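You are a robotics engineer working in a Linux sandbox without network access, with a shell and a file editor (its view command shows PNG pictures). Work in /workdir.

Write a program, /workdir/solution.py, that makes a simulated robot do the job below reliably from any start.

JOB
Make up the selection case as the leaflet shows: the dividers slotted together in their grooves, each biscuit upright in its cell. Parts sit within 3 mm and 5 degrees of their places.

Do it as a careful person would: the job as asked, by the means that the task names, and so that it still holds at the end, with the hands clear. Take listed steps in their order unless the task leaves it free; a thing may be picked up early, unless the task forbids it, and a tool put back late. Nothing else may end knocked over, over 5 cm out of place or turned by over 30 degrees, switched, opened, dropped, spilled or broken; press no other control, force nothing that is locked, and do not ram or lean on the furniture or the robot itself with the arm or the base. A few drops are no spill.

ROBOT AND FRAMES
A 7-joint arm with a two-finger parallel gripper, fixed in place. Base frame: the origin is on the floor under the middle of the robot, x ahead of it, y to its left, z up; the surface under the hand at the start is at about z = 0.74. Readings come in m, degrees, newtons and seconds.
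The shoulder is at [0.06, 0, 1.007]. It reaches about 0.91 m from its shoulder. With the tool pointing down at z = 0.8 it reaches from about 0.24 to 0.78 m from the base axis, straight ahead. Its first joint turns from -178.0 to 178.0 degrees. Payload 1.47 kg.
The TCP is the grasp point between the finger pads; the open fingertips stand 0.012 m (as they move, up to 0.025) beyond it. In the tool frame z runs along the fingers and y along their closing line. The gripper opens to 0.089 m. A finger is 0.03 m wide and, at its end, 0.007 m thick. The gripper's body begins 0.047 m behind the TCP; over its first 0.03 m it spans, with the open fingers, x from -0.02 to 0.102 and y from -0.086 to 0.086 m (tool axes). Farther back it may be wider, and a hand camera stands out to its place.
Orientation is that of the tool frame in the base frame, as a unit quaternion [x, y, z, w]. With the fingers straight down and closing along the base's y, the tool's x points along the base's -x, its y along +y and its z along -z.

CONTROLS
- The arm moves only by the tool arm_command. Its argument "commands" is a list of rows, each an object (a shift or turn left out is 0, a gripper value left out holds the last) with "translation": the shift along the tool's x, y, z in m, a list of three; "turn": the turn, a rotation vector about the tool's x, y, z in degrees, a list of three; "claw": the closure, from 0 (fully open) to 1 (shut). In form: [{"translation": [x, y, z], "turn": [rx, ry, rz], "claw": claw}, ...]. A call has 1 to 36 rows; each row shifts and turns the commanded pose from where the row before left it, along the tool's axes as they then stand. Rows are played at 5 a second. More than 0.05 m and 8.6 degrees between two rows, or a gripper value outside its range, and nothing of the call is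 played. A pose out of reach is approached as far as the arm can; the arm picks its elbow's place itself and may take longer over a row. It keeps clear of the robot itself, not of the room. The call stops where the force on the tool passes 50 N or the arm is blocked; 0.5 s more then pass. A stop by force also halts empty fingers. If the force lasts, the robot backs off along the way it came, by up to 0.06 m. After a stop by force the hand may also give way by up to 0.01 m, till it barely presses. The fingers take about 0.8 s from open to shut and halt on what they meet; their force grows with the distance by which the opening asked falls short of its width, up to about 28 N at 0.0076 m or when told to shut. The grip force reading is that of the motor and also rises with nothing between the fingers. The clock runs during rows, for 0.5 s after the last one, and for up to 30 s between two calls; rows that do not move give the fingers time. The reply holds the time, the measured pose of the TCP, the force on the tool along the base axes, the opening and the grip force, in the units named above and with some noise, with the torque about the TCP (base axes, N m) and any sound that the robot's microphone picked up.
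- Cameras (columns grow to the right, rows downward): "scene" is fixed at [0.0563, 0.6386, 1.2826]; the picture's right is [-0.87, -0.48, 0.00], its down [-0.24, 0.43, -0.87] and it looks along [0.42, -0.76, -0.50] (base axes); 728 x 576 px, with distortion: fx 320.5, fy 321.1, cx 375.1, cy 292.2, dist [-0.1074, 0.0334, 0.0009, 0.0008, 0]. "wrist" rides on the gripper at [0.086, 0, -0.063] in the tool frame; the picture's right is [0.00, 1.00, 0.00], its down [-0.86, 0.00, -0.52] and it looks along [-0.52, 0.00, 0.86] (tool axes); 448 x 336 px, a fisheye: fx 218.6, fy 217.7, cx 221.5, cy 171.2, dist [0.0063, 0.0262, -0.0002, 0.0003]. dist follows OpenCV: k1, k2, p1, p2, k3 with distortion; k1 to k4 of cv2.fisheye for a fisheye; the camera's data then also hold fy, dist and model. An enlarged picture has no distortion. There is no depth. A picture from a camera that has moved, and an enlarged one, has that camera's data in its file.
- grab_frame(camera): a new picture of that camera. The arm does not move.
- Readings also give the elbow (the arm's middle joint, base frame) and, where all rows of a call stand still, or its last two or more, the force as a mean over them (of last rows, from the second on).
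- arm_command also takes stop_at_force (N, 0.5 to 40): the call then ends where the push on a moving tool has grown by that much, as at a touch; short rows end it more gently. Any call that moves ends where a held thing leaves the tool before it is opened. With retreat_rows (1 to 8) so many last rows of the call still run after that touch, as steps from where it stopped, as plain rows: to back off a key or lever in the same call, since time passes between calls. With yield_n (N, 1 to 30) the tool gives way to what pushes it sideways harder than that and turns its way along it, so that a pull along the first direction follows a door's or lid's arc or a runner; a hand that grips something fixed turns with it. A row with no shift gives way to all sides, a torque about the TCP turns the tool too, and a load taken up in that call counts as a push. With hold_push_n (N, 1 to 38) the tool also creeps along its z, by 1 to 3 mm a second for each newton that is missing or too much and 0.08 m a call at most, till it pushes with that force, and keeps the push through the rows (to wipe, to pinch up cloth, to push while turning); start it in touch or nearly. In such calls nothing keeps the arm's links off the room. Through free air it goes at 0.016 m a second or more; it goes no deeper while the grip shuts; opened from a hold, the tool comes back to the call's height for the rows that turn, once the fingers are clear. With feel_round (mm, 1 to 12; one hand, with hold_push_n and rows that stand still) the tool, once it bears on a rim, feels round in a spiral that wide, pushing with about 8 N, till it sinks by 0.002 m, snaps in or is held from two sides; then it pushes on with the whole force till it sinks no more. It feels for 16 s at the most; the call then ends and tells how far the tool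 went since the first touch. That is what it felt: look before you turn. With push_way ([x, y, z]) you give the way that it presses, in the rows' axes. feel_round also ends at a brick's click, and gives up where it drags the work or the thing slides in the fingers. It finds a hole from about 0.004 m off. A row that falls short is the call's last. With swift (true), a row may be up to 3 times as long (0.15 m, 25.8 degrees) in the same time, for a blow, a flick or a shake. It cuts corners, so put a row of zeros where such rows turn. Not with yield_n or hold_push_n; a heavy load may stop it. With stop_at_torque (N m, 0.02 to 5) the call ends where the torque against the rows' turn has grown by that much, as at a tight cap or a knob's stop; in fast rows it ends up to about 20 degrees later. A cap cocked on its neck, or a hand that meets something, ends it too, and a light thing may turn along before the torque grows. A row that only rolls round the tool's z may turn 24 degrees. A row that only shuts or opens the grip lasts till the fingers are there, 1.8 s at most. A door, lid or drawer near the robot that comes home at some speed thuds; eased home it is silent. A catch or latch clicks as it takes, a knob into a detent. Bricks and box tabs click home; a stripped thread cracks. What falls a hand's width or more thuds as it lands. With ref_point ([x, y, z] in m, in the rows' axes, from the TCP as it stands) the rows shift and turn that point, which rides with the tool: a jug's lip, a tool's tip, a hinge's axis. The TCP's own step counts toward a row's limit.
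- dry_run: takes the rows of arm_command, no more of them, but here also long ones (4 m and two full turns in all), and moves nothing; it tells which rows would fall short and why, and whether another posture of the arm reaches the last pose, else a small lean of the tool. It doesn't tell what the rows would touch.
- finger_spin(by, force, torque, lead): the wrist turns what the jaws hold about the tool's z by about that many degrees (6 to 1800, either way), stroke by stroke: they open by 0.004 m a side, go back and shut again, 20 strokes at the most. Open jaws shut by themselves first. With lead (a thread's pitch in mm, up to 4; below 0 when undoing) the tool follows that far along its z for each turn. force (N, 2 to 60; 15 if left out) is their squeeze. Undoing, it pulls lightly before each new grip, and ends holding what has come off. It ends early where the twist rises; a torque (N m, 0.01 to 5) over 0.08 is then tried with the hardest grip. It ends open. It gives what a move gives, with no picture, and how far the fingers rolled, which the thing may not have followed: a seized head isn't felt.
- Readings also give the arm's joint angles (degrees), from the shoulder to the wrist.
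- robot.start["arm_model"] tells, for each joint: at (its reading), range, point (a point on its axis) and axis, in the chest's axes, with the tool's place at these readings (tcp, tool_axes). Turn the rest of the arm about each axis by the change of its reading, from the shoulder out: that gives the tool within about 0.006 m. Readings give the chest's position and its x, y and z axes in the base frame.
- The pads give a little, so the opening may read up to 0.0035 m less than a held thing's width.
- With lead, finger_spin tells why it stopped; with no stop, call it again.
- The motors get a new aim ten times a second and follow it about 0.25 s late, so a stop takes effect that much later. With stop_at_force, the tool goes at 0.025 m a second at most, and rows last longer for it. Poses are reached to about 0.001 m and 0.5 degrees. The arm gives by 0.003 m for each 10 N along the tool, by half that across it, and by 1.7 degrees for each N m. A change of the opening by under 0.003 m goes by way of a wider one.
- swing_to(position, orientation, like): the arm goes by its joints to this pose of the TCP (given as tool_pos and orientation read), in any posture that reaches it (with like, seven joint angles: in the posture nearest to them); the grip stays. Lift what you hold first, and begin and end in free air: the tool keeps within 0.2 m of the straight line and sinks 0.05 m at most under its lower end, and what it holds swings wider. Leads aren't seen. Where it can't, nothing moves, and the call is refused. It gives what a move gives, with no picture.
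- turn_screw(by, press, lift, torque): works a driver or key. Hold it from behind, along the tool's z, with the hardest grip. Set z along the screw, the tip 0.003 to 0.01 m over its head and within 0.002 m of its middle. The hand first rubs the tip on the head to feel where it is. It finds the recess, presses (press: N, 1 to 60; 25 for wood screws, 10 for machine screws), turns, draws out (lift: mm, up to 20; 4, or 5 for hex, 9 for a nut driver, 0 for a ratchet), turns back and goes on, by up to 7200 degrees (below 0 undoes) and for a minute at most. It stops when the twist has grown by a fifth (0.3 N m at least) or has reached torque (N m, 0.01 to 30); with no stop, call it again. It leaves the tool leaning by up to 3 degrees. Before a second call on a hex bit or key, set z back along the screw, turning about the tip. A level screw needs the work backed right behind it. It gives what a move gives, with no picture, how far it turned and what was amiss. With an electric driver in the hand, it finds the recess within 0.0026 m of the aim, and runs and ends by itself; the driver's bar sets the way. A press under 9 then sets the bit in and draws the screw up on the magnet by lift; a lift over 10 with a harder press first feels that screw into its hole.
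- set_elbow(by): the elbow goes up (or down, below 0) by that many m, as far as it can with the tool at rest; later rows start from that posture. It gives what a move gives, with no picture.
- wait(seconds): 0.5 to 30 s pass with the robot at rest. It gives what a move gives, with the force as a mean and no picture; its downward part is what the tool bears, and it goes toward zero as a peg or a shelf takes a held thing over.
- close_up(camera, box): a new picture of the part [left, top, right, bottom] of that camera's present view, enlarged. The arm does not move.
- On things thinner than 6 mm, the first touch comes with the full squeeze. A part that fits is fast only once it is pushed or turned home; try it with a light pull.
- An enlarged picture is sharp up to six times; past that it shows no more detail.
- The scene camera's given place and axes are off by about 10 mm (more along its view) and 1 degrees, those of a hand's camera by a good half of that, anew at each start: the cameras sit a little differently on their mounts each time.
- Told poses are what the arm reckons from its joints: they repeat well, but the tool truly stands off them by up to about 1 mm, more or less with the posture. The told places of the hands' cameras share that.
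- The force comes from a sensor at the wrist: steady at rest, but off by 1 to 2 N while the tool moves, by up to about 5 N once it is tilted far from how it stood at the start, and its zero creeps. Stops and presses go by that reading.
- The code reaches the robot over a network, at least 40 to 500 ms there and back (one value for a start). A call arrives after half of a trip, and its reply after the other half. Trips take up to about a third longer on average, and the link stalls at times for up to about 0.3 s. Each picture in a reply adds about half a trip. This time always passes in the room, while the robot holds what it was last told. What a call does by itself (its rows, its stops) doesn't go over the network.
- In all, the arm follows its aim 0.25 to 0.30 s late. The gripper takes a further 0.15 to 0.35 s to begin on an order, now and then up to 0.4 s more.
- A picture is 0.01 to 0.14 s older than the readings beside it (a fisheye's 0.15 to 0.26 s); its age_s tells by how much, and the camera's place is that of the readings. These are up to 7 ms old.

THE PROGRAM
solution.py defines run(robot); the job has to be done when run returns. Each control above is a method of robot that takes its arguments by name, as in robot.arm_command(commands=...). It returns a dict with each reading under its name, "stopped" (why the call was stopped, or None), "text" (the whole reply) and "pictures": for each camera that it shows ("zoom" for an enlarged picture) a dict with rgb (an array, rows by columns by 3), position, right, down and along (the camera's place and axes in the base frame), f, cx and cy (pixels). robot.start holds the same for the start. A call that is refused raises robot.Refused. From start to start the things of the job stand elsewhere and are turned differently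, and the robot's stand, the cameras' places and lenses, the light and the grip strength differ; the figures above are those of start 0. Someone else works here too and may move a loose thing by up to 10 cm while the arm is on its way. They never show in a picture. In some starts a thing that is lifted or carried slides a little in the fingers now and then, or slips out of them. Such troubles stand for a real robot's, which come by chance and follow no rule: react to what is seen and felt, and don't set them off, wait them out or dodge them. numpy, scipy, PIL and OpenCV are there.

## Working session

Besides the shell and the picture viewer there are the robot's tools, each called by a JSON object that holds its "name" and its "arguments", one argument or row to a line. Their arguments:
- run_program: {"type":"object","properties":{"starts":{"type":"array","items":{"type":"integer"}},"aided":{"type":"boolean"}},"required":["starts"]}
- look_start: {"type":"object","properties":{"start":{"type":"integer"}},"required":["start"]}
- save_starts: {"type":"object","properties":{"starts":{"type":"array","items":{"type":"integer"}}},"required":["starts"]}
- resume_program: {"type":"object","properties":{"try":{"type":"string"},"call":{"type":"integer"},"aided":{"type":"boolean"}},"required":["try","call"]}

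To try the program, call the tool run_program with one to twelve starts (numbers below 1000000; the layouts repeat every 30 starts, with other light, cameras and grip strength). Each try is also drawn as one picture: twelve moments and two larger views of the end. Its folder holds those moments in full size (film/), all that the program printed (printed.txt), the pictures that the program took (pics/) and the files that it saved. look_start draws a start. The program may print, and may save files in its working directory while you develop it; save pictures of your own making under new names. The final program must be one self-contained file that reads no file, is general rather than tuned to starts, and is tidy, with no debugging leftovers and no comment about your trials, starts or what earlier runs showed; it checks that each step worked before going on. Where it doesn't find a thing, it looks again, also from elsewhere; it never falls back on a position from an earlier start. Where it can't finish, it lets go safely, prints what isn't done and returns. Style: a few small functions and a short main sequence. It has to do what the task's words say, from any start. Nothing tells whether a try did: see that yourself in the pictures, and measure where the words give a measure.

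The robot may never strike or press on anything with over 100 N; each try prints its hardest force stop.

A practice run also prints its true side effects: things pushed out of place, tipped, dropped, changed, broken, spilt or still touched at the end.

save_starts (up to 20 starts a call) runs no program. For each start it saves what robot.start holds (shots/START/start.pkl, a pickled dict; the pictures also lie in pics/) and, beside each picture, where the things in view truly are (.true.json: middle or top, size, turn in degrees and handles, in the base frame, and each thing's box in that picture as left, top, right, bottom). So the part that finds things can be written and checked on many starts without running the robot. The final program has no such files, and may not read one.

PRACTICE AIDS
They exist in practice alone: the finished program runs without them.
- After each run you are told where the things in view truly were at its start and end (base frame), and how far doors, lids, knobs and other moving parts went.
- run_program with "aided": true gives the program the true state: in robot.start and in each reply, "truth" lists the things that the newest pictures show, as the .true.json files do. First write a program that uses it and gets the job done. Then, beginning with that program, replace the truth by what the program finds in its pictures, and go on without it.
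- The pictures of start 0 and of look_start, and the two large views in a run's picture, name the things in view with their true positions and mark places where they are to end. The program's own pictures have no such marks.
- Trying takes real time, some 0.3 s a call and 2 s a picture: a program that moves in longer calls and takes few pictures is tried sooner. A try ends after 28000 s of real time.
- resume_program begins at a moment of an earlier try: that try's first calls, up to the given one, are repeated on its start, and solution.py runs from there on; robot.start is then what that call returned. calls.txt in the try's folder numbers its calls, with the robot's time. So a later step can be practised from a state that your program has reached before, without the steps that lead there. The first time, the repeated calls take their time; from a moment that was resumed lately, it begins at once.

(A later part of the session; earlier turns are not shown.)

View /tmp/a.png

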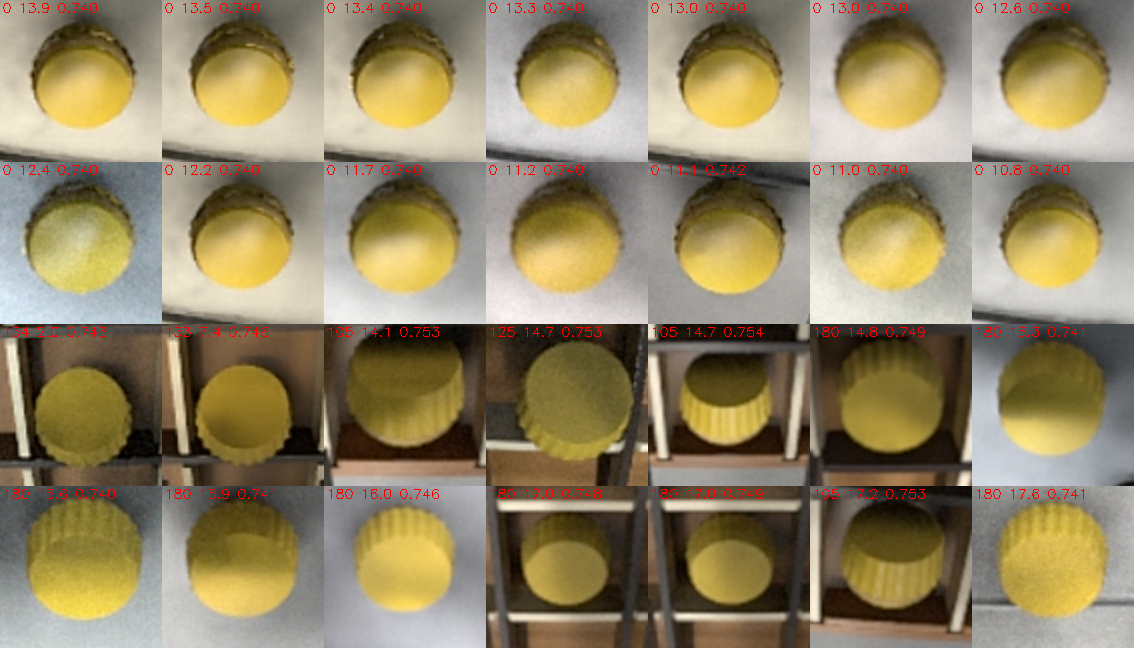

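```bash
cd /workdir && wc -l p1_core.py p2_see.py p3_plan.py p4_job.py && cat p4_job.py
```

```text
  141 p1_core.py
  352 p2_see.py
  368 p3_plan.py
  388 p4_job.py
 1249 total


# ---------------------------------------------------------------- handling

# The hand poses in which a thing can be taken; the fingers' opening as they come, the steps by which they shut till
# they hold it and their opening as they leave; and the widest opening that they can show with only that thing in them.
Hold = namedtuple('Hold', 'poses wide steps free widest', defaults=[0.046])
BY_FACES, BY_EDGES = (0.026, [0.0], 0.02, 0.0065), (0.033, [0.02], 0.033, 0.0265)
GENTLY = [0.033, 0.029, 0.025, 0.021]
TIPPING_HEADING = -90


def hold_for(bench, thing):
    kind, place, _ = thing
    foot, lengthwise = place[:3], place[3] + np.array([0, 180])
    if kind in STANDING:
        return Hold(reaching(foot + 0.018 * Z, 0.014, lengthwise, range(0, 36, 5), (0, -3, 3)), *BY_FACES)
    if kind in FALLEN:
        poses = reaching(foot - 0.004 * Z, 0.0247, lengthwise, range(0, RAKING_LEAN, 5))
        return Hold(poses if bench.can_work(poses, BY_EDGES[0]).any() else rakes(place), *BY_EDGES)
    offset, headings = wrap(relative(place, bench.case), PITCH), range(-150, 151, 10)
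    if bench.over_case(place) and kind in TUMBLED and np.abs(offset).max() > 0.023:  # it can only lie on the walls
        foot = np.r_[foot[:2], TABLE + CASE_HEIGHT]
    if bench.over_case(place) and foot[2] < CASE_FLOOR + 0.01:
        middle = np.r_[foot[:2], CASE_FLOOR + 0.0185] - offset @ sides(bench.case[3])
        poses = reaching(middle, 0.0237, bench.case[3] + np.arange(0, 360, 90), range(0, 21, 5))
        if kind in TUMBLED or np.abs(offset).max() > 0.003:  # it is first shoved off the walls from above them
            return Hold(poses, 0.06, [0.0415, *GENTLY], 0.0425)
        return Hold(poses, 0.0425, [0.032], 0.0425)
    if kind in TUMBLED:
        return Hold(reaching(foot + 0.015 * Z, 0.016, headings, (-15, 0, 20, 40, 60)), 0.064, GENTLY, 0.054)
    return Hold(np.r_[reaching(foot + 0.0155 * Z, 0.0237, headings, range(0, 21, 5)),
                      reaching(foot + 0.0175 * Z, 0.018, headings, range(25, 71, 5))], 0.054, [0.034], 0.0425)


def landings(thing, grasp, goal):
    """The hand poses that bring a thing, taken with this grasp, onto the goal."""
    kind, place, _ = thing
    if kind in FALLEN:
        turns = np.array([180 * (abs(wrap(grasp[3] - place[3])) > 90)])
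    else:
        turns = np.arange(0, 360, 180 if kind in STANDING else 90)
    held = (grasp[:3] - place[:3]) @ sides(grasp[3])[0], grasp[2] - place[2] - 0.012
    turned = grid(wrap(goal[3] + turns), [grasp[4]], (0, -3, 3) if kind in STANDING else [0]).reshape(-1, 3)
    offsets = Rotation.from_euler('ZX', turned[:, ::2], degrees=True).apply([held[0], 0, held[1]])
    return np.c_[goal[:3] + 0.012 * Z + offsets, turned]


def plan_grasp(bench, thing, part):
    """The grasp that suits both the taking and the placing, and has the thing midway between the fingers."""
    hold, goal = hold_for(bench, thing), bench.goal(bench.corner(thing.kind) if thing.kind in FALLEN else part)
    if thing.kind in TUMBLED:  # it is to be tipped over, always the same way: take it across its axis, with little lean
        heading, lean, _ = hold.poses.T[3:]
        extra = np.abs(wrap(heading - thing.place[3], 180)) + 0.08 * np.abs(heading - TIPPING_HEADING) + 2 * lean
        return bench.choose(hold.poses, hold.wide, thing.place, extra)
    ends = np.concatenate([landings(thing, grasp, goal) for grasp in hold.poses])
    placing = bench.effort(ends, hold.free, goal).reshape(len(hold.poses), -1).min(1)
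    askew = np.array([abs(relative(thing.place, grasp)[1]) for grasp in hold.poses])
    extra = np.minimum(placing, 100) + 20000 * np.maximum(askew - 0.0014, 0)
    return bench.choose(hold.poses, hold.wide, thing.place, extra)


def approach(arm, bench, guess, part, sidestep):
    """Confirms and measures a thing from two sides. Gives it, with the hand near its grasp, or else None."""
    def look_at(thing, which):
        pose = viewpoints(plan_grasp(bench, thing, part), part.kind)[which]
        return bench.look_from(shifted(pose, sidestep * bearing(pose[3]) + abs(sidestep) * Z))

    arm.grip(hold_for(bench, guess).wide)
    above = look_at(guess, 0)
    patches = cups(guess.kind, [above], guess.place, (0.05, 0.05), bench.case) if guess.kind in TUMBLED else []
    cup = min(filter(bench.plausible, patches), key=lambda patch: apart(patch.place, guess.place), default=None)
    kinds = [kind for kind in SEARCHES if kind.endswith(part.kind)]
    thing = max((sight(kind, (cup or guess).place, above) for kind in kinds), key=lambda thing: thing.score)
    if thing.kind in FALLEN and thing.score >= (1.6 * SEEN if bench.is_fixture(thing) else SEEN):
        return thing
    if thing.score < SEEN or bench.is_fixture(thing):
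        return cup
    aside = look_at(thing, 1)
    if bench.over_case(thing.place):
        bench.track_case([above, aside])
    thing = triangulate(thing, above, aside)
    return thing if thing.score >= SEEN and is_genuine(thing, above, aside) else cup


def guesses(bench, kind):
    """Where a thing of this kind may be: first as last known, then as fresh looks round the table suggest. A biscuit
    may also have dropped into an empty cell, most likely where the hand lost it."""
    for shift, radius, count in ((None, 0, 1), (0.0, 0.04, 6), (0.075, 0, 6), (-0.075, np.inf, 16)):
        if shift is not None:
            bench.survey(shift)
        cells = [bench.goal(part) for part in PARTS if part not in bench.done and kind in TOPPINGS]
        bench.loose += [Thing(f'tumbled {kind}', cell, 0.33) for cell in cells if apart(cell, bench.mishap) < radius]
        for _ in range(count):
            yield from bench.take_guess(kind)


def is_occupied(arm, bench, grasp):
    """Feels whether something lies where this grasp would take it."""
    height = feel(arm, bench, grasp)
    arm.move(hover(grasp))
    return height > grasp[2]


def find(arm, bench, part):
    """Goes to a thing of the part's kind. Glare or shadow can hide it, so a likely place gets several looks.
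    A tumbled biscuit is hard to make out in the case, so there it is felt for."""
    for guess in guesses(bench, part.kind):
        for sidestep in (0, 0.03, -0.03) if guess.score > 0.35 else [0]:
            with contextlib.suppress(OutOfReach):
                thing = approach(arm, bench, guess, part, sidestep)
                suspect = thing or guess
                if suspect.kind in TUMBLED and bench.over_case(suspect.place):
                    thing = suspect if is_occupied(arm, bench, plan_grasp(bench, suspect, part)) else None
                if thing:
                    return thing
    raise Missing('it is not to be found within reach')


def sits_at(thing, goal, tolerance):
    kind, place, score = thing
    aligned = kind in TOPPINGS or abs(wrap(place[3] - goal[3], 360 if kind in FALLEN else 180)) < 5
    down = place[2] - goal[2] < (0.004 if kind in STANDING else 0.025 if kind in FALLEN else 0.01)
    return score >= SEEN and aligned and down and apart(place, goal) < tolerance


def release(arm, opening):
    arm.grip(opening)
    arm.move(backed(arm.pose, 0.022), hover(arm.pose), step=0.02)


def close_on(arm, hold, grasp, leeway):
    """Sinks to within the leeway of the grasp and shuts the fingers, step by step till they have a firm hold."""
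    for opening in hold.steps:
        short = arm.lower(grasp, force=4)
        if short > leeway:
            return
        if short > 0.0015:
            arm.move(shifted(arm.pose, max(fingertip(opening) - fingertip(arm.opening), 0.0005) * Z))
        arm.taken_from = arm.pose, hold.free
        arm.grip(opening)
        if arm.opening > opening + 0.003:
            return


def pick(arm, bench, hold, grasps, leeway):
    """Tries the grasps in turn and lifts. Gives the pose that took hold."""
    for grasp in grasps:
        bench.travel(hover(grasp))
        arm.grip(hold.wide)
        arm.settle(backed(grasp, 0.012 + leeway))
        close_on(arm, hold, grasp, leeway)
        taken = arm.pose
        if arm.holding and arm.opening < hold.widest:
            arm.move(shifted(taken, 0.025 * Z), step=0.01)
            if arm.holding:
                return taken
        release(arm, max(hold.free, min(arm.opening + 0.005, hold.wide)))
    raise EmptyHanded('the fingers did not get hold of it')


def set_down(arm, bench, pose, opening):
    bench.travel(hover(pose))
    arm.lower(shifted(pose, -0.006 * Z))
    release(arm, opening)


def put_aside(arm, bench, thing, grasp):
    """Sets a held biscuit down where it is easy to take again; a tumbled one is tipped over on the way."""
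    tipping = reaching(thing.place[:3] + 0.018 * Z, 0.016, [TIPPING_HEADING], [62, -15])
    poses = tipping if thing.kind in TUMBLED else [grasp]
    spot = bench.free_spot(thing.place, poses)
    landing = shifted(poses[0], spot[:3] - thing.place[:3])
    bench.travel(hover(hover(landing)))
    set_down(arm, bench, landing, 0.054)
    return Thing(thing.kind, spot, 1.0)


def carry(arm, bench, part, thing, grasp, opening):
    """Brings the held thing over its goal, and gives its landing pose once the case is seen to be there."""
    def landing():
        return bench.choose(landings(thing, grasp, bench.goal(part)), opening, bench.goal(part))

    for attempt in range(8):
        views = [bench.look_from(pose) for pose in viewpoints(landing(), 'case')]
        if not arm.holding:
            raise Trouble('it slipped out of the fingers')
        if bench.track_case(views):
            return landing()
        if attempt % 3 == 2:
            bench.survey()
    raise Trouble('the case cannot be measured')


def slot_in(arm, landing):
    """Pushes a divider home; where it catches, it is tried a little farther along."""
    for nudge in (0, 0.0015, -0.0015, 0.003, -0.003):
        aim = shifted(landing, nudge * bearing(landing[3]) - 0.002 * Z)
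        arm.settle(shifted(aim, 0.038 * Z))
        height = arm.lower(aim, force=5)
        for _ in range(2):
            if height > 0.006:
                height = arm.lower(aim, force=6)
        if height < 0.01:
            break


def stand_in(arm, landing):
    """Lowers a thing in the case, as deep as the fingers fit between the walls."""
    tips = landing[2] + fingertip(arm.opening) * axes(landing)[2, 2] - CASE_FLOOR
    aim = shifted(landing, max(0.018 - tips, 0) * Z)
    arm.settle(shifted(aim, 0.03 * Z))
    if arm.lower(aim) > 0.009 and arm.lower(aim) > 0.009:
        raise Trouble('something is in its way in the case')
    if apart(arm.pose, aim) > 0.0004:
        arm.move(np.r_[aim[:2], arm.pose[2:]])


def feel(arm, bench, pose):
    """Lowers the shut fingertips onto what is under this pose; tells at what height they touch."""
    arm.grip(0.0)
    bench.travel(hover(pose))
    arm.lower(shifted(pose, -0.02 * Z))
    return arm.pose[2]


def drag(arm, bench, pose, shift, press=0.003):
    """Draws what is under this pose along, with the fingertips pressed on it or hooked behind its wall."""
    feel(arm, bench, pose)
    pressed = shifted(arm.pose, -press * Z)
    arm.move(pressed, shifted(pressed, shift), step=0.003, stop_at_force=12)
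    arm.move(hover(arm.pose))


def drag_clear(arm, bench, grasp):
    """Feels which side of a fallen divider is blocked, and draws it the other way."""
    away = min(np.outer([0.02, -0.02], sides(grasp[3])[1]), key=lambda side: feel(arm, bench, shifted(grasp, side)))
    drag(arm, bench, grasp, 0.8 * away)


def get_case_in_reach(arm, bench):
    """Draws the case a little nearer if the arm does not reach all the places in it."""
    holds = [hold_for(bench, Thing(part.kind, bench.goal(part), 1.0)) for part in PARTS]
    spare = min(working_slack(hold.poses).max() for hold in holds)
    if spare < 0.01:
        yaw = wrap(bench.case[3], 90)
        floor = np.r_[bench.case[:2], CASE_FLOOR] - 0.078 * bearing(yaw)
        pose = reaching(floor, fingertip(0), [yaw + 90], [0])[0]
        drag(arm, bench, pose, (spare - 0.03) * bearing(yaw), press=-0.004)
        bench.survey()


def rescue(arm, bench, thing):
    """Lays or stands a dropped divider across a corner of the case. Gives it as it should then be."""
    hold, rest = hold_for(bench, thing), bench.corner(thing.kind)
    middle = plan_grasp(bench, thing, rest)
    if middle[4] >= RAKING_LEAN:
        drag(arm, bench, middle, -0.035 * bearing(middle[3]))
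        raise OutOfReach('it had to be drawn nearer first')
    aside, deeper = [0.05, 0.0035] @ sides(middle[3]), -0.015 * Z * (thing.kind in FALLEN)
    grasps = np.array([shifted(middle, shift) for shift in (0 * Z, deeper, deeper + aside, deeper - aside)])
    try:
        grasp = pick(arm, bench, hold, grasps[bench.can_work(grasps, hold.wide)], leeway=0.035)
    except EmptyHanded:
        if thing.kind in FALLEN:
            drag_clear(arm, bench, middle)
        raise
    arm.move(hover(arm.pose))
    if not bench.can_work(landings(thing, grasp, bench.goal(rest)), hold.free).any():
        rest = rest._replace(turn=rest.turn + 180)  # from there it is turned round with a better grasp
    set_down(arm, bench, carry(arm, bench, rest, thing, grasp, hold.free), hold.free)
    return Thing(thing.kind, bench.goal(rest), 1.0)


def stand_up(arm, bench, kind, place):
    """Turns a divider that lies across the case's corner onto its edge there. Gives it as it should then be."""
    hold, rest = Hold(scoops(place), *BY_FACES), bench.goal(bench.corner(kind))
    grasp = bench.choose(hold.poses, hold.wide, place)
    upright = np.r_[rest[:3] + 0.032 * Z, grasp[3], 0, 0]
    bench.travel(hover(upright))
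    pick(arm, bench, hold, [grasp], leeway=0.02)
    set_down(arm, bench, upright, hold.free)
    return Thing(kind, rest, 1.0)


def bring(arm, bench, part, thing):
    """Takes the thing to the part's place, or to a halt on the way there. Gives it as it should then stand."""
    astray = thing.kind in FALLEN or thing.kind in STANDING and thing.place[2] > RACK_FLOOR + 0.004
    if astray and not sits_at(thing, bench.goal(bench.corner(thing.kind)), 0.007):
        return rescue(arm, bench, thing)
    if thing.kind in FALLEN:
        return stand_up(arm, bench, part.kind, thing.place)
    hold, grasp = hold_for(bench, thing), plan_grasp(bench, thing, part)
    nudges, leeway = ([0, 0.01, -0.01], 0.025) if thing.kind in TUMBLED else ([0], 0.01)
    grasp = pick(arm, bench, hold, [shifted(grasp, nudge * bearing(grasp[3])) for nudge in nudges], leeway)
    if part.kind in TOPPINGS and bench.over_case(thing.place):
        arm.move(hover(grasp))
    if thing.kind in TUMBLED or thing.kind in TOPPINGS and grasp[4] > 22:  # such a lean does not fit into a cell
        return put_aside(arm, bench, thing, grasp)
    if part.kind in TOPPINGS and apart(thing.place, bench.goal(part)) < 0.015:  # it only has to be centred
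        landing = min(landings(thing, grasp, bench.goal(part)), key=lambda pose: abs(pose[3] - grasp[3]))
    else:
        landing = carry(arm, bench, part, thing, grasp, hold.free)
    (slot_in if part.kind in STANDING else stand_in)(arm, landing)
    release(arm, hold.free)
    return Thing(part.kind, bench.goal(part), 1.0)


def free_hand(arm, bench):
    """Puts back what a failed step left in the hand; an arm that stays strained does so without turning it."""
    bench.ease_arm()
    if arm.holding and arm.taken_from:
        pose, opening = arm.taken_from
        set_down(arm, bench, np.r_[pose[:3], arm.pose[3:]] if arm.strained else pose, opening)
        bench.ease_arm()


def title(part):
    return f'{part.kind} {"divider" if part.kind in STANDING else "biscuit"} for place {part.along, part.across}'


def install(arm, bench, part):
    """Fetches the part and puts it in the case, till it is seen to sit in its place; tells whether it does."""
    for attempt in range(20):
        try:
            free_hand(arm, bench)
            if part.kind in STANDING:
                get_case_in_reach(arm, bench)
            thing = find(arm, bench, part)
            tolerance = 0.02 if part.kind in STANDING else min(0.0018 + 0.0001 * attempt, 0.0026)
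            if thing.kind == part.kind and sits_at(thing, bench.goal(part), tolerance):
                bench.tick_off(part)
                return True
            moved = bring(arm, bench, part, thing)
            bench.loose.append(moved)
        except Trouble as trouble:
            print(f'{title(part)}: {trouble}')
            if isinstance(trouble, Missing):
                break
            bench.loose, bench.mishap = [], arm.pose
    return False


# ---------------------------------------------------------------- the job

def get_ready(arm, bench):
    arm.unwind()
    for shift in (0.0, 0.0, 0.06):
        with contextlib.suppress(Trouble):
            return bench.tune_camera(shift)
    raise Trouble('the case cannot be made out')


def fill_case(arm, bench):
    """Takes the leaflet's steps in their order, and then once more those that did not succeed."""
    for part in 2 * PARTS:
        if part not in bench.done and not install(arm, bench, part) and part.kind in STANDING:
            raise Trouble('the biscuits cannot go in without the dividers')


def look_over(arm, bench):
    """Checks the filled case, and sees again to each biscuit that no longer seems to sit in its place."""
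    free_hand(arm, bench)
    arm.grip(OPEN)
    views = bench.case_views()
    if not bench.track_case(views):
        bench.survey()
    for part in [part for part in bench.done if part.kind in TOPPINGS
                 and not sits_at(measure(part.kind, bench.goal(part), views), bench.goal(part), 0.0023)]:
        bench.done.remove(part)
        bench.loose.append(Thing(part.kind, bench.goal(part), 1.0))
        install(arm, bench, part)


def run(robot):
    arm = Arm(robot)
    bench = Bench(arm)
    try:
        get_ready(arm, bench)
        fill_case(arm, bench)
        look_over(arm, bench)
    except Exception as trouble:  # whatever it is, the hand still has to be freed and taken clear
        print(f'Stopped: {trouble}')
    with contextlib.suppress(Trouble, robot.Refused):
        free_hand(arm, bench)
        bench.travel(REST)
    left = [title(part) for part in PARTS if part not in bench.done]
    print('Not done: ' + ', '.join(left) if left else 'The selection case is made up.')
```

```bash
cd /workdir && cat p3_plan.py
```

```text
# ---------------------------------------------------------------- reach and clearance

def outward(points):
    """The bearings of the points from the shoulder."""
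    return np.degrees(np.arctan2(points[..., 1], points[..., 0] - SHOULDER[0]))


def slack(poses):
    """How much farther than these poses the arm could stretch."""
    fingers = axes(poses)[..., 2]
    wrist = poses[..., :3] - 0.2468 * fingers - SHOULDER
    along = (wrist * fingers).sum(-1)
    return 0.6488 - np.hypot(along, np.linalg.norm(np.cross(wrist, fingers), axis=-1) - 0.076)


def hand_balls(opening, with_divider):
    """Balls (x, y, z, radius) in the tool frame that cover the fingers, the hand, the camera and the wrist."""
    tip, pad = fingertip(opening), opening / 2
    balls = [(0.012, pad + 0.003, tip - 0.004, 0.004), (-0.012, pad + 0.003, tip - 0.004, 0.004),
             (0.009, pad + 0.006, tip - 0.018, 0.007), (-0.009, pad + 0.006, tip - 0.018, 0.007),
             (0, pad + 0.003, tip - 0.004, 0.004), (0, pad + 0.005, tip - 0.04, 0.016), (0, pad + 0.02, -0.035, 0.016),
             (0, 0.048 + opening / 4, -0.06, 0.018), (0, 0.02, -0.085, 0.04), (0, 0, -0.14, 0.046), (0, 0, -0.2, 0.05),
             (0, 0, -0.27, 0.065), (0.088, 0.005, -0.068, 0.025), (0.06, 0, -0.11, 0.025)]
    balls += [(x, 0, 0.02, 0.012) for x in (-0.085, -0.045, 0.045, 0.085) if with_divider]
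    return np.r_[balls, np.multiply(balls, [1, -1, 1, 1])]


def outside(*excesses):
    """The distance to a convex body from how far points are beyond each of its faces; below 0 inside it."""
    return np.linalg.norm(np.maximum(excesses, 0), axis=0) + np.minimum(np.max(excesses, axis=0), 0)


def backed(poses, distance):
    """The poses drawn back along the fingers."""
    return shifted(poses, -distance * axes(poses)[..., 2])


def reaching(point, beyond, headings, leans, rolls=(0,)):
    """The hand poses that have the point this far beyond the TCP."""
    return backed(grid(*point[:3, None], wrap(np.array(headings)), leans, rolls).reshape(-1, 6), beyond)


def hover(poses):
    return shifted(poses, 0.045 * Z)


def working_slack(poses):
    return np.minimum(slack(poses), slack(hover(poses)))


def viewpoints(pose, kind):
    """Two poses over a grasp: one shows a thing of this kind from above, the other from farther aside."""
    along, across = sides(pose[3])
    if kind in DIVIDERS and pose[4] < RAKING_LEAN:
        return shifted(pose, 0.085 * Z), shifted(pose, 0.06 * Z - 0.055 * np.sign(across @ pose[:3]) * across)
    return shifted(pose, 0.06 * Z - 0.07 * along), hover(pose)


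def scoops(place):
    """The hand poses that have one finger under the top edge of a divider that lies on the case's rim."""
    middle = np.r_[place[:2], TABLE + CASE_HEIGHT + DIVIDER_THICK / 2]
    return np.r_[reaching(middle, 0.016, [place[3]], [0], [-45]), reaching(middle, 0.016, [place[3] + 180], [0], [45])]


def rakes(place):
    """The hand poses that stretch out to put the fingertips on a far divider, toward its nearer end."""
    point = place[:3] + 0.06 * toward(place, SHOULDER)[0] + 0.014 * bearing(outward(place)) + 0.012 * Z
    return reaching(point, fingertip(0), [outward(point)], range(RAKING_LEAN, 61, 5))


def biscuit_places(things):
    return [thing.place for thing in things if thing.kind in TOPPINGS and thing.score > 0.3]


def waypoints(corners, step):
    """Poses along straight lines through the corners, at most a row's length and turn apart."""
    way = [corners[0]]
    for corner in corners[1:]:
        change = corner - way[-1]
        count = int(np.ceil(max(np.linalg.norm(change[:3]) / step, np.linalg.norm(change[3:]) / 7)))
        way += list(np.linspace(way[-1], corner, count + 1)[1:])
    return np.array(way)


# ---------------------------------------------------------------- the robot and its table

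class Arm:
    """The robot's moves and pictures."""

    def __init__(self, robot):
        self.robot, self.reading, self.asked = robot, robot.start, OPEN
        self.mount, self.tint, self.taken_from, self.stuck = np.zeros(6), np.ones(3), None, False

    @property
    def pose(self):
        turn = Rotation.from_quat(self.reading['orientation']) * Rotation.from_matrix(FINGERS_DOWN)
        heading, roll, pitch = turn.as_euler('ZXY', degrees=True)
        return np.r_[self.reading['tool_pos'], heading, -pitch, roll]

    @property
    def opening(self):
        return self.reading['gripper_width']

    @property
    def holding(self):
        return self.opening > self.asked + 0.0015

    @property
    def strained(self):
        """Whether the arm has fallen short, its elbow has wandered far round or its wrist has bent over."""
        _, _, upper_arm, _, forearm, wrist, _ = self.reading['joint angles']
        return self.stuck or abs(upper_arm) > 45 or abs(forearm) > 90 or wrist < 0

    def unwind(self):
        """Swings to the pose of rest, with the elbow up and the wrist free to turn both ways."""
        self.stuck = False
        with contextlib.suppress(self.robot.Refused):
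            self.reading = self.robot.swing_to(position=REST[:3].tolist(), like=EASY_JOINTS,
                                               orientation=Rotation.from_matrix(axes(REST)).as_quat().tolist())

    def play(self, rows, **options):
        """Plays the rows; tells whether a touch ended them."""
        for first in range(0, len(rows), 36):
            self.reading = self.robot.arm_command(commands=rows[first:first + 36], **options)
            stopped = self.reading['stopped']
            if stopped and 'as was asked' in stopped:
                return True
            if stopped:
                self.reading = self.robot.wait(seconds=1)  # the fingers' reading counts only once they are at rest
                raise Trouble(stopped)
        return False

    def move(self, *corners, step=0.035, **options):
        """Goes along straight lines through the corners; tells whether a touch ended that."""
        way = waypoints([self.pose, *corners], step)
        rows = [{'translation': (axes(a).T @ (b - a)[:3]).tolist(),
                 'turn': Rotation.from_matrix(axes(a).T @ axes(b)).as_rotvec(degrees=True).tolist()}
                for a, b in zip(way, way[1:])]
        touched = self.play(rows + [{}, {}], **options)
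        if not touched and np.linalg.norm(self.pose[:3] - way[-1, :3]) > 0.008:
            self.stuck = True
            raise Trouble('the arm fell short of its aim')
        return touched

    def settle(self, pose):
        """Goes to the pose and takes up most of what it is then off by."""
        self.move(pose, step=0.02)
        error = self.pose - pose
        if np.abs(error[:3]).max() > 0.0006 or np.abs(error[3:]).max() > 0.2:
            self.move(pose + error / 2)

    def lower(self, pose, force=3):
        """Sinks gently to the pose or to a touch; tells how far above the pose it ended."""
        self.move(pose, step=0.003, stop_at_force=force)
        return self.pose[2] - pose[2]

    def grip(self, opening):
        if opening != self.asked:
            self.asked = opening
            self.play([{'claw': 1 - opening / OPEN}])

    def look(self):
        picture = self.robot.grab_frame(camera='wrist')['pictures']['wrist']
        return View(picture, self.pose, self.opening, self.mount, self.tint)


class Bench:
    """What is known of the table, and the choice of poses and ways that keep clear of what stands on it."""

    def __init__(self, arm):
        self.arm, self.case, self.leaflet, self.mishap = arm, None, None, SHOULDER
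        self.views, self.first_seen, self.loose, self.tried, self.done = [], [], [], [], []

    def goal(self, part):
        offset = PITCH * np.array([part.along, part.across]) @ sides(self.case[3])
        return np.r_[self.case[:2] + offset[:2], part.foot, self.case[3] + part.turn]

    def over_case(self, place, margin=0):
        return np.abs(relative(place, self.case)).max() < CASE_HALF + margin

    def look_from(self, pose):
        """A picture from this pose, or from as near to it as the arm's reach and the leaflet allow."""
        poses = pose - np.outer(np.arange(0, 0.2, 0.005), np.eye(6)[0])
        self.travel(poses[np.argmax((slack(poses) > 0.005) & (self.clearance(poses, self.arm.opening) > 0.005))])
        return self.arm.look()

    def ease_arm(self):
        """Takes a strained arm up into free air and unwinds it."""
        if self.arm.strained:
            with contextlib.suppress(Trouble):
                self.travel(backed(np.r_[REST[:3] + 0.2 * Z, self.arm.pose[3:]], -0.2))
            self.arm.unwind()

    def scan(self, shift):
        """Pictures the whole table from above, and finds the case and the leaflet."""
        self.views = []
        for y in np.linspace(-0.27, 0.39, 4)[::-1 if self.arm.pose[1] > 0.06 else 1]:
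            self.views.append(self.look_from(np.array([0.6 - abs(shift), y + shift, 1.02, 90, 15, 0])))
        self.find_furniture()
        self.ease_arm()

    def spot(self, kind, middle, span):
        thing = next(candidates(kind, self.views, middle, span), None)
        if thing is None or thing.score < 0.2:
            raise Trouble(f'the {kind} is not to be seen')
        return thing.place

    def find_furniture(self):
        """Finds the case, and the leaflet that stands beyond it."""
        case = measure('case', self.spot('case', BENCH_MIDDLE, (*BENCH_SPAN[:2], 45)), self.views).place
        case[3] = grain_yaw(case, self.views) if self.case is None else self.case[3] + wrap(case[3] - self.case[3], 90)
        self.leaflet = self.spot('leaflet', np.r_[case[0] + 0.3, BENCH_MIDDLE[1:]], (0.25, BENCH_SPAN[1], 24))
        self.case = case

    def case_views(self):
        """Pictures of the whole case from two opposite sides."""
        headings = (90, -90) if self.arm.pose[3] > 0 else (-90, 90)
        return [self.look_from(np.r_[self.case[:2], 0.9, heading, 0, 0]) for heading in headings]

    def track_case(self, views):
        """Measures the case afresh in close views; tells whether it is still where it was."""
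        seen = measure('case', self.case, views)
        steady = apart(seen.place, self.case) < 0.003
        if seen.score >= SEEN:
            self.case = seen.place
        return seen.score >= SEEN and steady

    def tune_camera(self, shift):
        """Learns the camera's colour cast from the grey table, and its true place on the hand from the case."""
        self.scan(shift)
        rgb = np.concatenate([view.picture['rgb'][20:200, 60:330].reshape(-1, 3) for view in self.views]) + 1.0
        self.arm.tint = np.median(rgb / rgb[:, 1:2], axis=0)
        views = [View(view.picture, view.pose, view.opening, np.zeros(6), self.arm.tint)
                 for view in self.views + self.case_views()]
        mount, self.case = calibrate(views, self.case)
        if not all(self.track_case([view]) for view in views[-2:]):
            raise Trouble('the views of the case disagree')
        self.arm.mount, self.views, self.case = mount, views[:-2], None
        self.find_furniture()
        self.list_loose([*STANDING, *TOPPINGS])
        self.first_seen = list(self.loose)

    def survey(self, shift=0.0):
        """Looks afresh for all the parts that are still wanted, however they stand or lie."""
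        self.scan(shift)
        wanted = {part.kind for part in PARTS if part not in self.done}
        self.list_loose([kind for kind in (*DIVIDERS, *TOPPINGS, *TUMBLED) if kind.split()[-1] in wanted])

    def list_loose(self, kinds):
        """Lists the likeliest places for each kind; a stray one is likelier where the hand last lost it."""
        self.loose = []
        for kind in kinds:
            found = [Thing(kind, place, score + 0.15 * (kind not in TOPPINGS and apart(place, self.mishap) < 0.1))
                     for _, place, score in search(kind, self.views, self.case)]
            for thing in itertools.islice(filter(self.plausible, sorted(found, key=self.promise, reverse=True)), 4):
                self.loose.append(thing)

    def promise(self, thing):
        """A thing's score, raised for a divider that stands by the first one seen and lowered by each vain visit."""
        racked = thing.kind in STANDING and any(apart(first.place, thing.place) < 0.16 for first in self.first_seen[:1])
        visits = [guess for guess in self.tried if guess.kind == thing.kind and coincide(thing, guess.place)]
        return thing.score + 0.15 * racked - 0.2 * sum(1 - guess.score for guess in visits)

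    def is_fixture(self, thing):
        """Whether the thing may be a wall of the case or its shadow, or a part that is already in its place."""
        alike = STANDING if thing.kind in DIVIDERS else TOPPINGS if thing.kind in TUMBLED else [thing.kind]
        return any(coincide(thing, self.goal(part)) for part in self.done + CASE_WALLS if part.kind in alike)

    def plausible(self, thing):
        """Rules out the leaflet's prints, what is built into the case, and what is listed already."""
        kind, place, score = thing
        back, side = relative(place, self.leaflet)
        if back > (-0.02 if kind in DIVIDERS else -0.003) and abs(side) < LEAFLET_HALF + 0.02:
            return False
        if self.is_fixture(thing) and not (kind in FALLEN and score > 0.42):
            return False
        if kind not in DIVIDERS:
            return kind in TUMBLED or has_topping(kind, place, self.views)
        rivals = [other for other in self.loose if other.kind == kind or other.score > score]
        return not any(coincide(thing, rival.place) for rival in rivals)

    def take_guess(self, kind):
        """The likeliest loose thing of this kind, struck off the list. One that the hand may have left on the case
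        comes first, a hemmed-in one last."""
        def urgency(thing):
            on_case = self.arm.taken_from is not None and self.over_case(thing.place, 0.07 * (kind in STANDING))
            neighbours = [other.place for other in self.loose if other.kind == HEMMED_BY.get(thing.kind)]
            hemmed_in = any(apart(neighbour, thing.place) < 0.055 for neighbour in neighbours[:2])
            return self.promise(thing) + (thing.score > 0.32) * (0.3 + 0.3 * on_case - 0.3 * hemmed_in)

        best = sorted((thing for thing in self.loose if thing.kind.endswith(kind)), key=urgency)[-1:]
        self.loose = [thing for thing in self.loose if not any(thing is guess for guess in best)]
        self.tried += best
        return best

    def tick_off(self, part):
        """Notes that the part is in its place, and forgets where it might have strayed to."""
        self.done.append(part)
        self.loose = [thing for thing in self.loose if thing.kind not in TUMBLED]
        self.tried, self.arm.taken_from = [], None

    def free_spot(self, place, poses):
        """A plain piece of table or tray, within easy reach, that has room for these poses about the place."""
        right = min(other[1] for other in biscuit_places(self.first_seen) + [place])
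        plane = grid(np.arange(0.4, 0.78, 0.003), np.arange(right - 0.03, self.case[1] + 0.1, 0.003), [TABLE])[:, :, 0]
        shade = np.log(np.nan_to_num(top_view(self.views, plane))[..., 2] + 10)
        rough = ndimage.maximum_filter(ndimage.gaussian_gradient_magnitude(shade, 1), 21, mode='constant', cval=1)
        spots, rough = plane[::2, ::2].reshape(-1, 3), rough[::2, ::2].ravel()
        shifts = np.c_[spots - place[:3], np.zeros_like(spots)]
        cost = sum(self.effort(pose + shifts, 0.07, place) for pose in poses)
        return np.r_[spots[np.argmin(cost + 1000 * rough + 100 * np.abs(apart(spots, SHOULDER) - 0.6))], 0]

    def corner(self, kind):
        """A level rest for a dropped divider: across the case's nearest corner, where a finger gets under its edge."""
        rests = [Part(kind, *1.11 * sides(turn)[1, :2], turn, TABLE + CASE_HEIGHT) for turn in range(45, 360, 90)]
        return min(rests, key=lambda rest: apart(self.goal(rest), SHOULDER))

    def clearance(self, poses, opening, target=None):
        """The hand's room in each pose: from the leaflet and, near a target, from the low things round that."""
        if self.leaflet is None:
            return np.ones(len(poses))
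        balls = hand_balls(opening, opening < 0.025)
        points = poses[:, None, :3] + balls[:, :3] @ axes(poses).swapaxes(1, 2)
        height = points[..., 2] - TABLE
        back, side = np.moveaxis(relative(points, self.leaflet), -1, 0)
        cos, sin, _ = bearing(LEAFLET_SLANT)
        gaps = [outside(height * sin - back * cos, np.abs(side) - LEAFLET_HALF, height - LEAFLET_HEIGHT) - 0.006]
        if target is not None:
            gaps.append(height + 0.004)
            gaps += [outside(apart(points, other) - BISCUIT_RADIUS, points[..., 2] - other[2] - BISCUIT_HEIGHT)
                     for other in biscuit_places(self.loose) if apart(other, target) > 0.025]
            if not self.over_case(target):
                gaps.append(outside(np.abs(relative(points, self.case)).max(-1) - CASE_HALF, height - CASE_HEIGHT))
        return (np.min(gaps, axis=0) - balls[:, 3]).min(1)

    def can_work(self, poses, opening):
        """Which of the poses the arm can take without touching the leaflet."""
        untwisted = np.abs(poses[:, 3] - outward(poses)) <= 140
        return (self.clearance(poses, opening) > -0.004) & (working_slack(poses) > 0.006) & untwisted

    def effort(self, poses, opening, target):
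        """How awkward it is to work on the target in each pose; FORBIDDEN or more where it can't be done."""
        room = np.minimum(self.clearance(poses, opening, target), self.clearance(hover(poses), opening, target))
        cramped = np.maximum(0.008 - room, 0) + np.maximum(0.01 - working_slack(poses), 0)
        heading, lean, roll = poses.T[3:]
        turning = np.abs(np.abs(heading) - 90) + np.abs(heading - self.arm.pose[3])
        barred = ~self.can_work(poses, opening)
        return np.abs(lean) + 5 * np.abs(roll) + 0.02 * turning + 4000 * cramped + FORBIDDEN * barred

    def choose(self, poses, opening, target, extra=0):
        if not self.can_work(poses, opening).any():
            raise OutOfReach('the hand cannot get there')
        return poses[(self.effort(poses, opening, target) + extra).argmin()]

    def travel(self, goal):
        """Takes the shortest way, over the things on the table, that leaves the leaflet alone."""
        def cost(corners):
            way = waypoints(corners, 0.015)
            cramped = np.maximum(0.02 - self.clearance(way, self.arm.opening), 0)
            strained = 5 * np.maximum(0.003 - slack(way), 0) + np.maximum(0.22 - apart(way, SHOULDER), 0)
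            return apart(way[1:], way[:-1]).sum() + 2000 * ((cramped + strained) ** 2).sum()

        first, last = (shifted(pose, max(TRAVEL_HEIGHT - pose[2], 0) * Z) for pose in (self.arm.pose, goal))
        detours = [0 * Z] + [length * bearing(angle) for length in (0.05, 0.12, 0.22) for angle in (180, 215)]
        ways = ([first, shifted(first, a), shifted(last, b), last] for a in detours for b in detours)
        self.arm.move(*min(ways, key=cost), goal)
```

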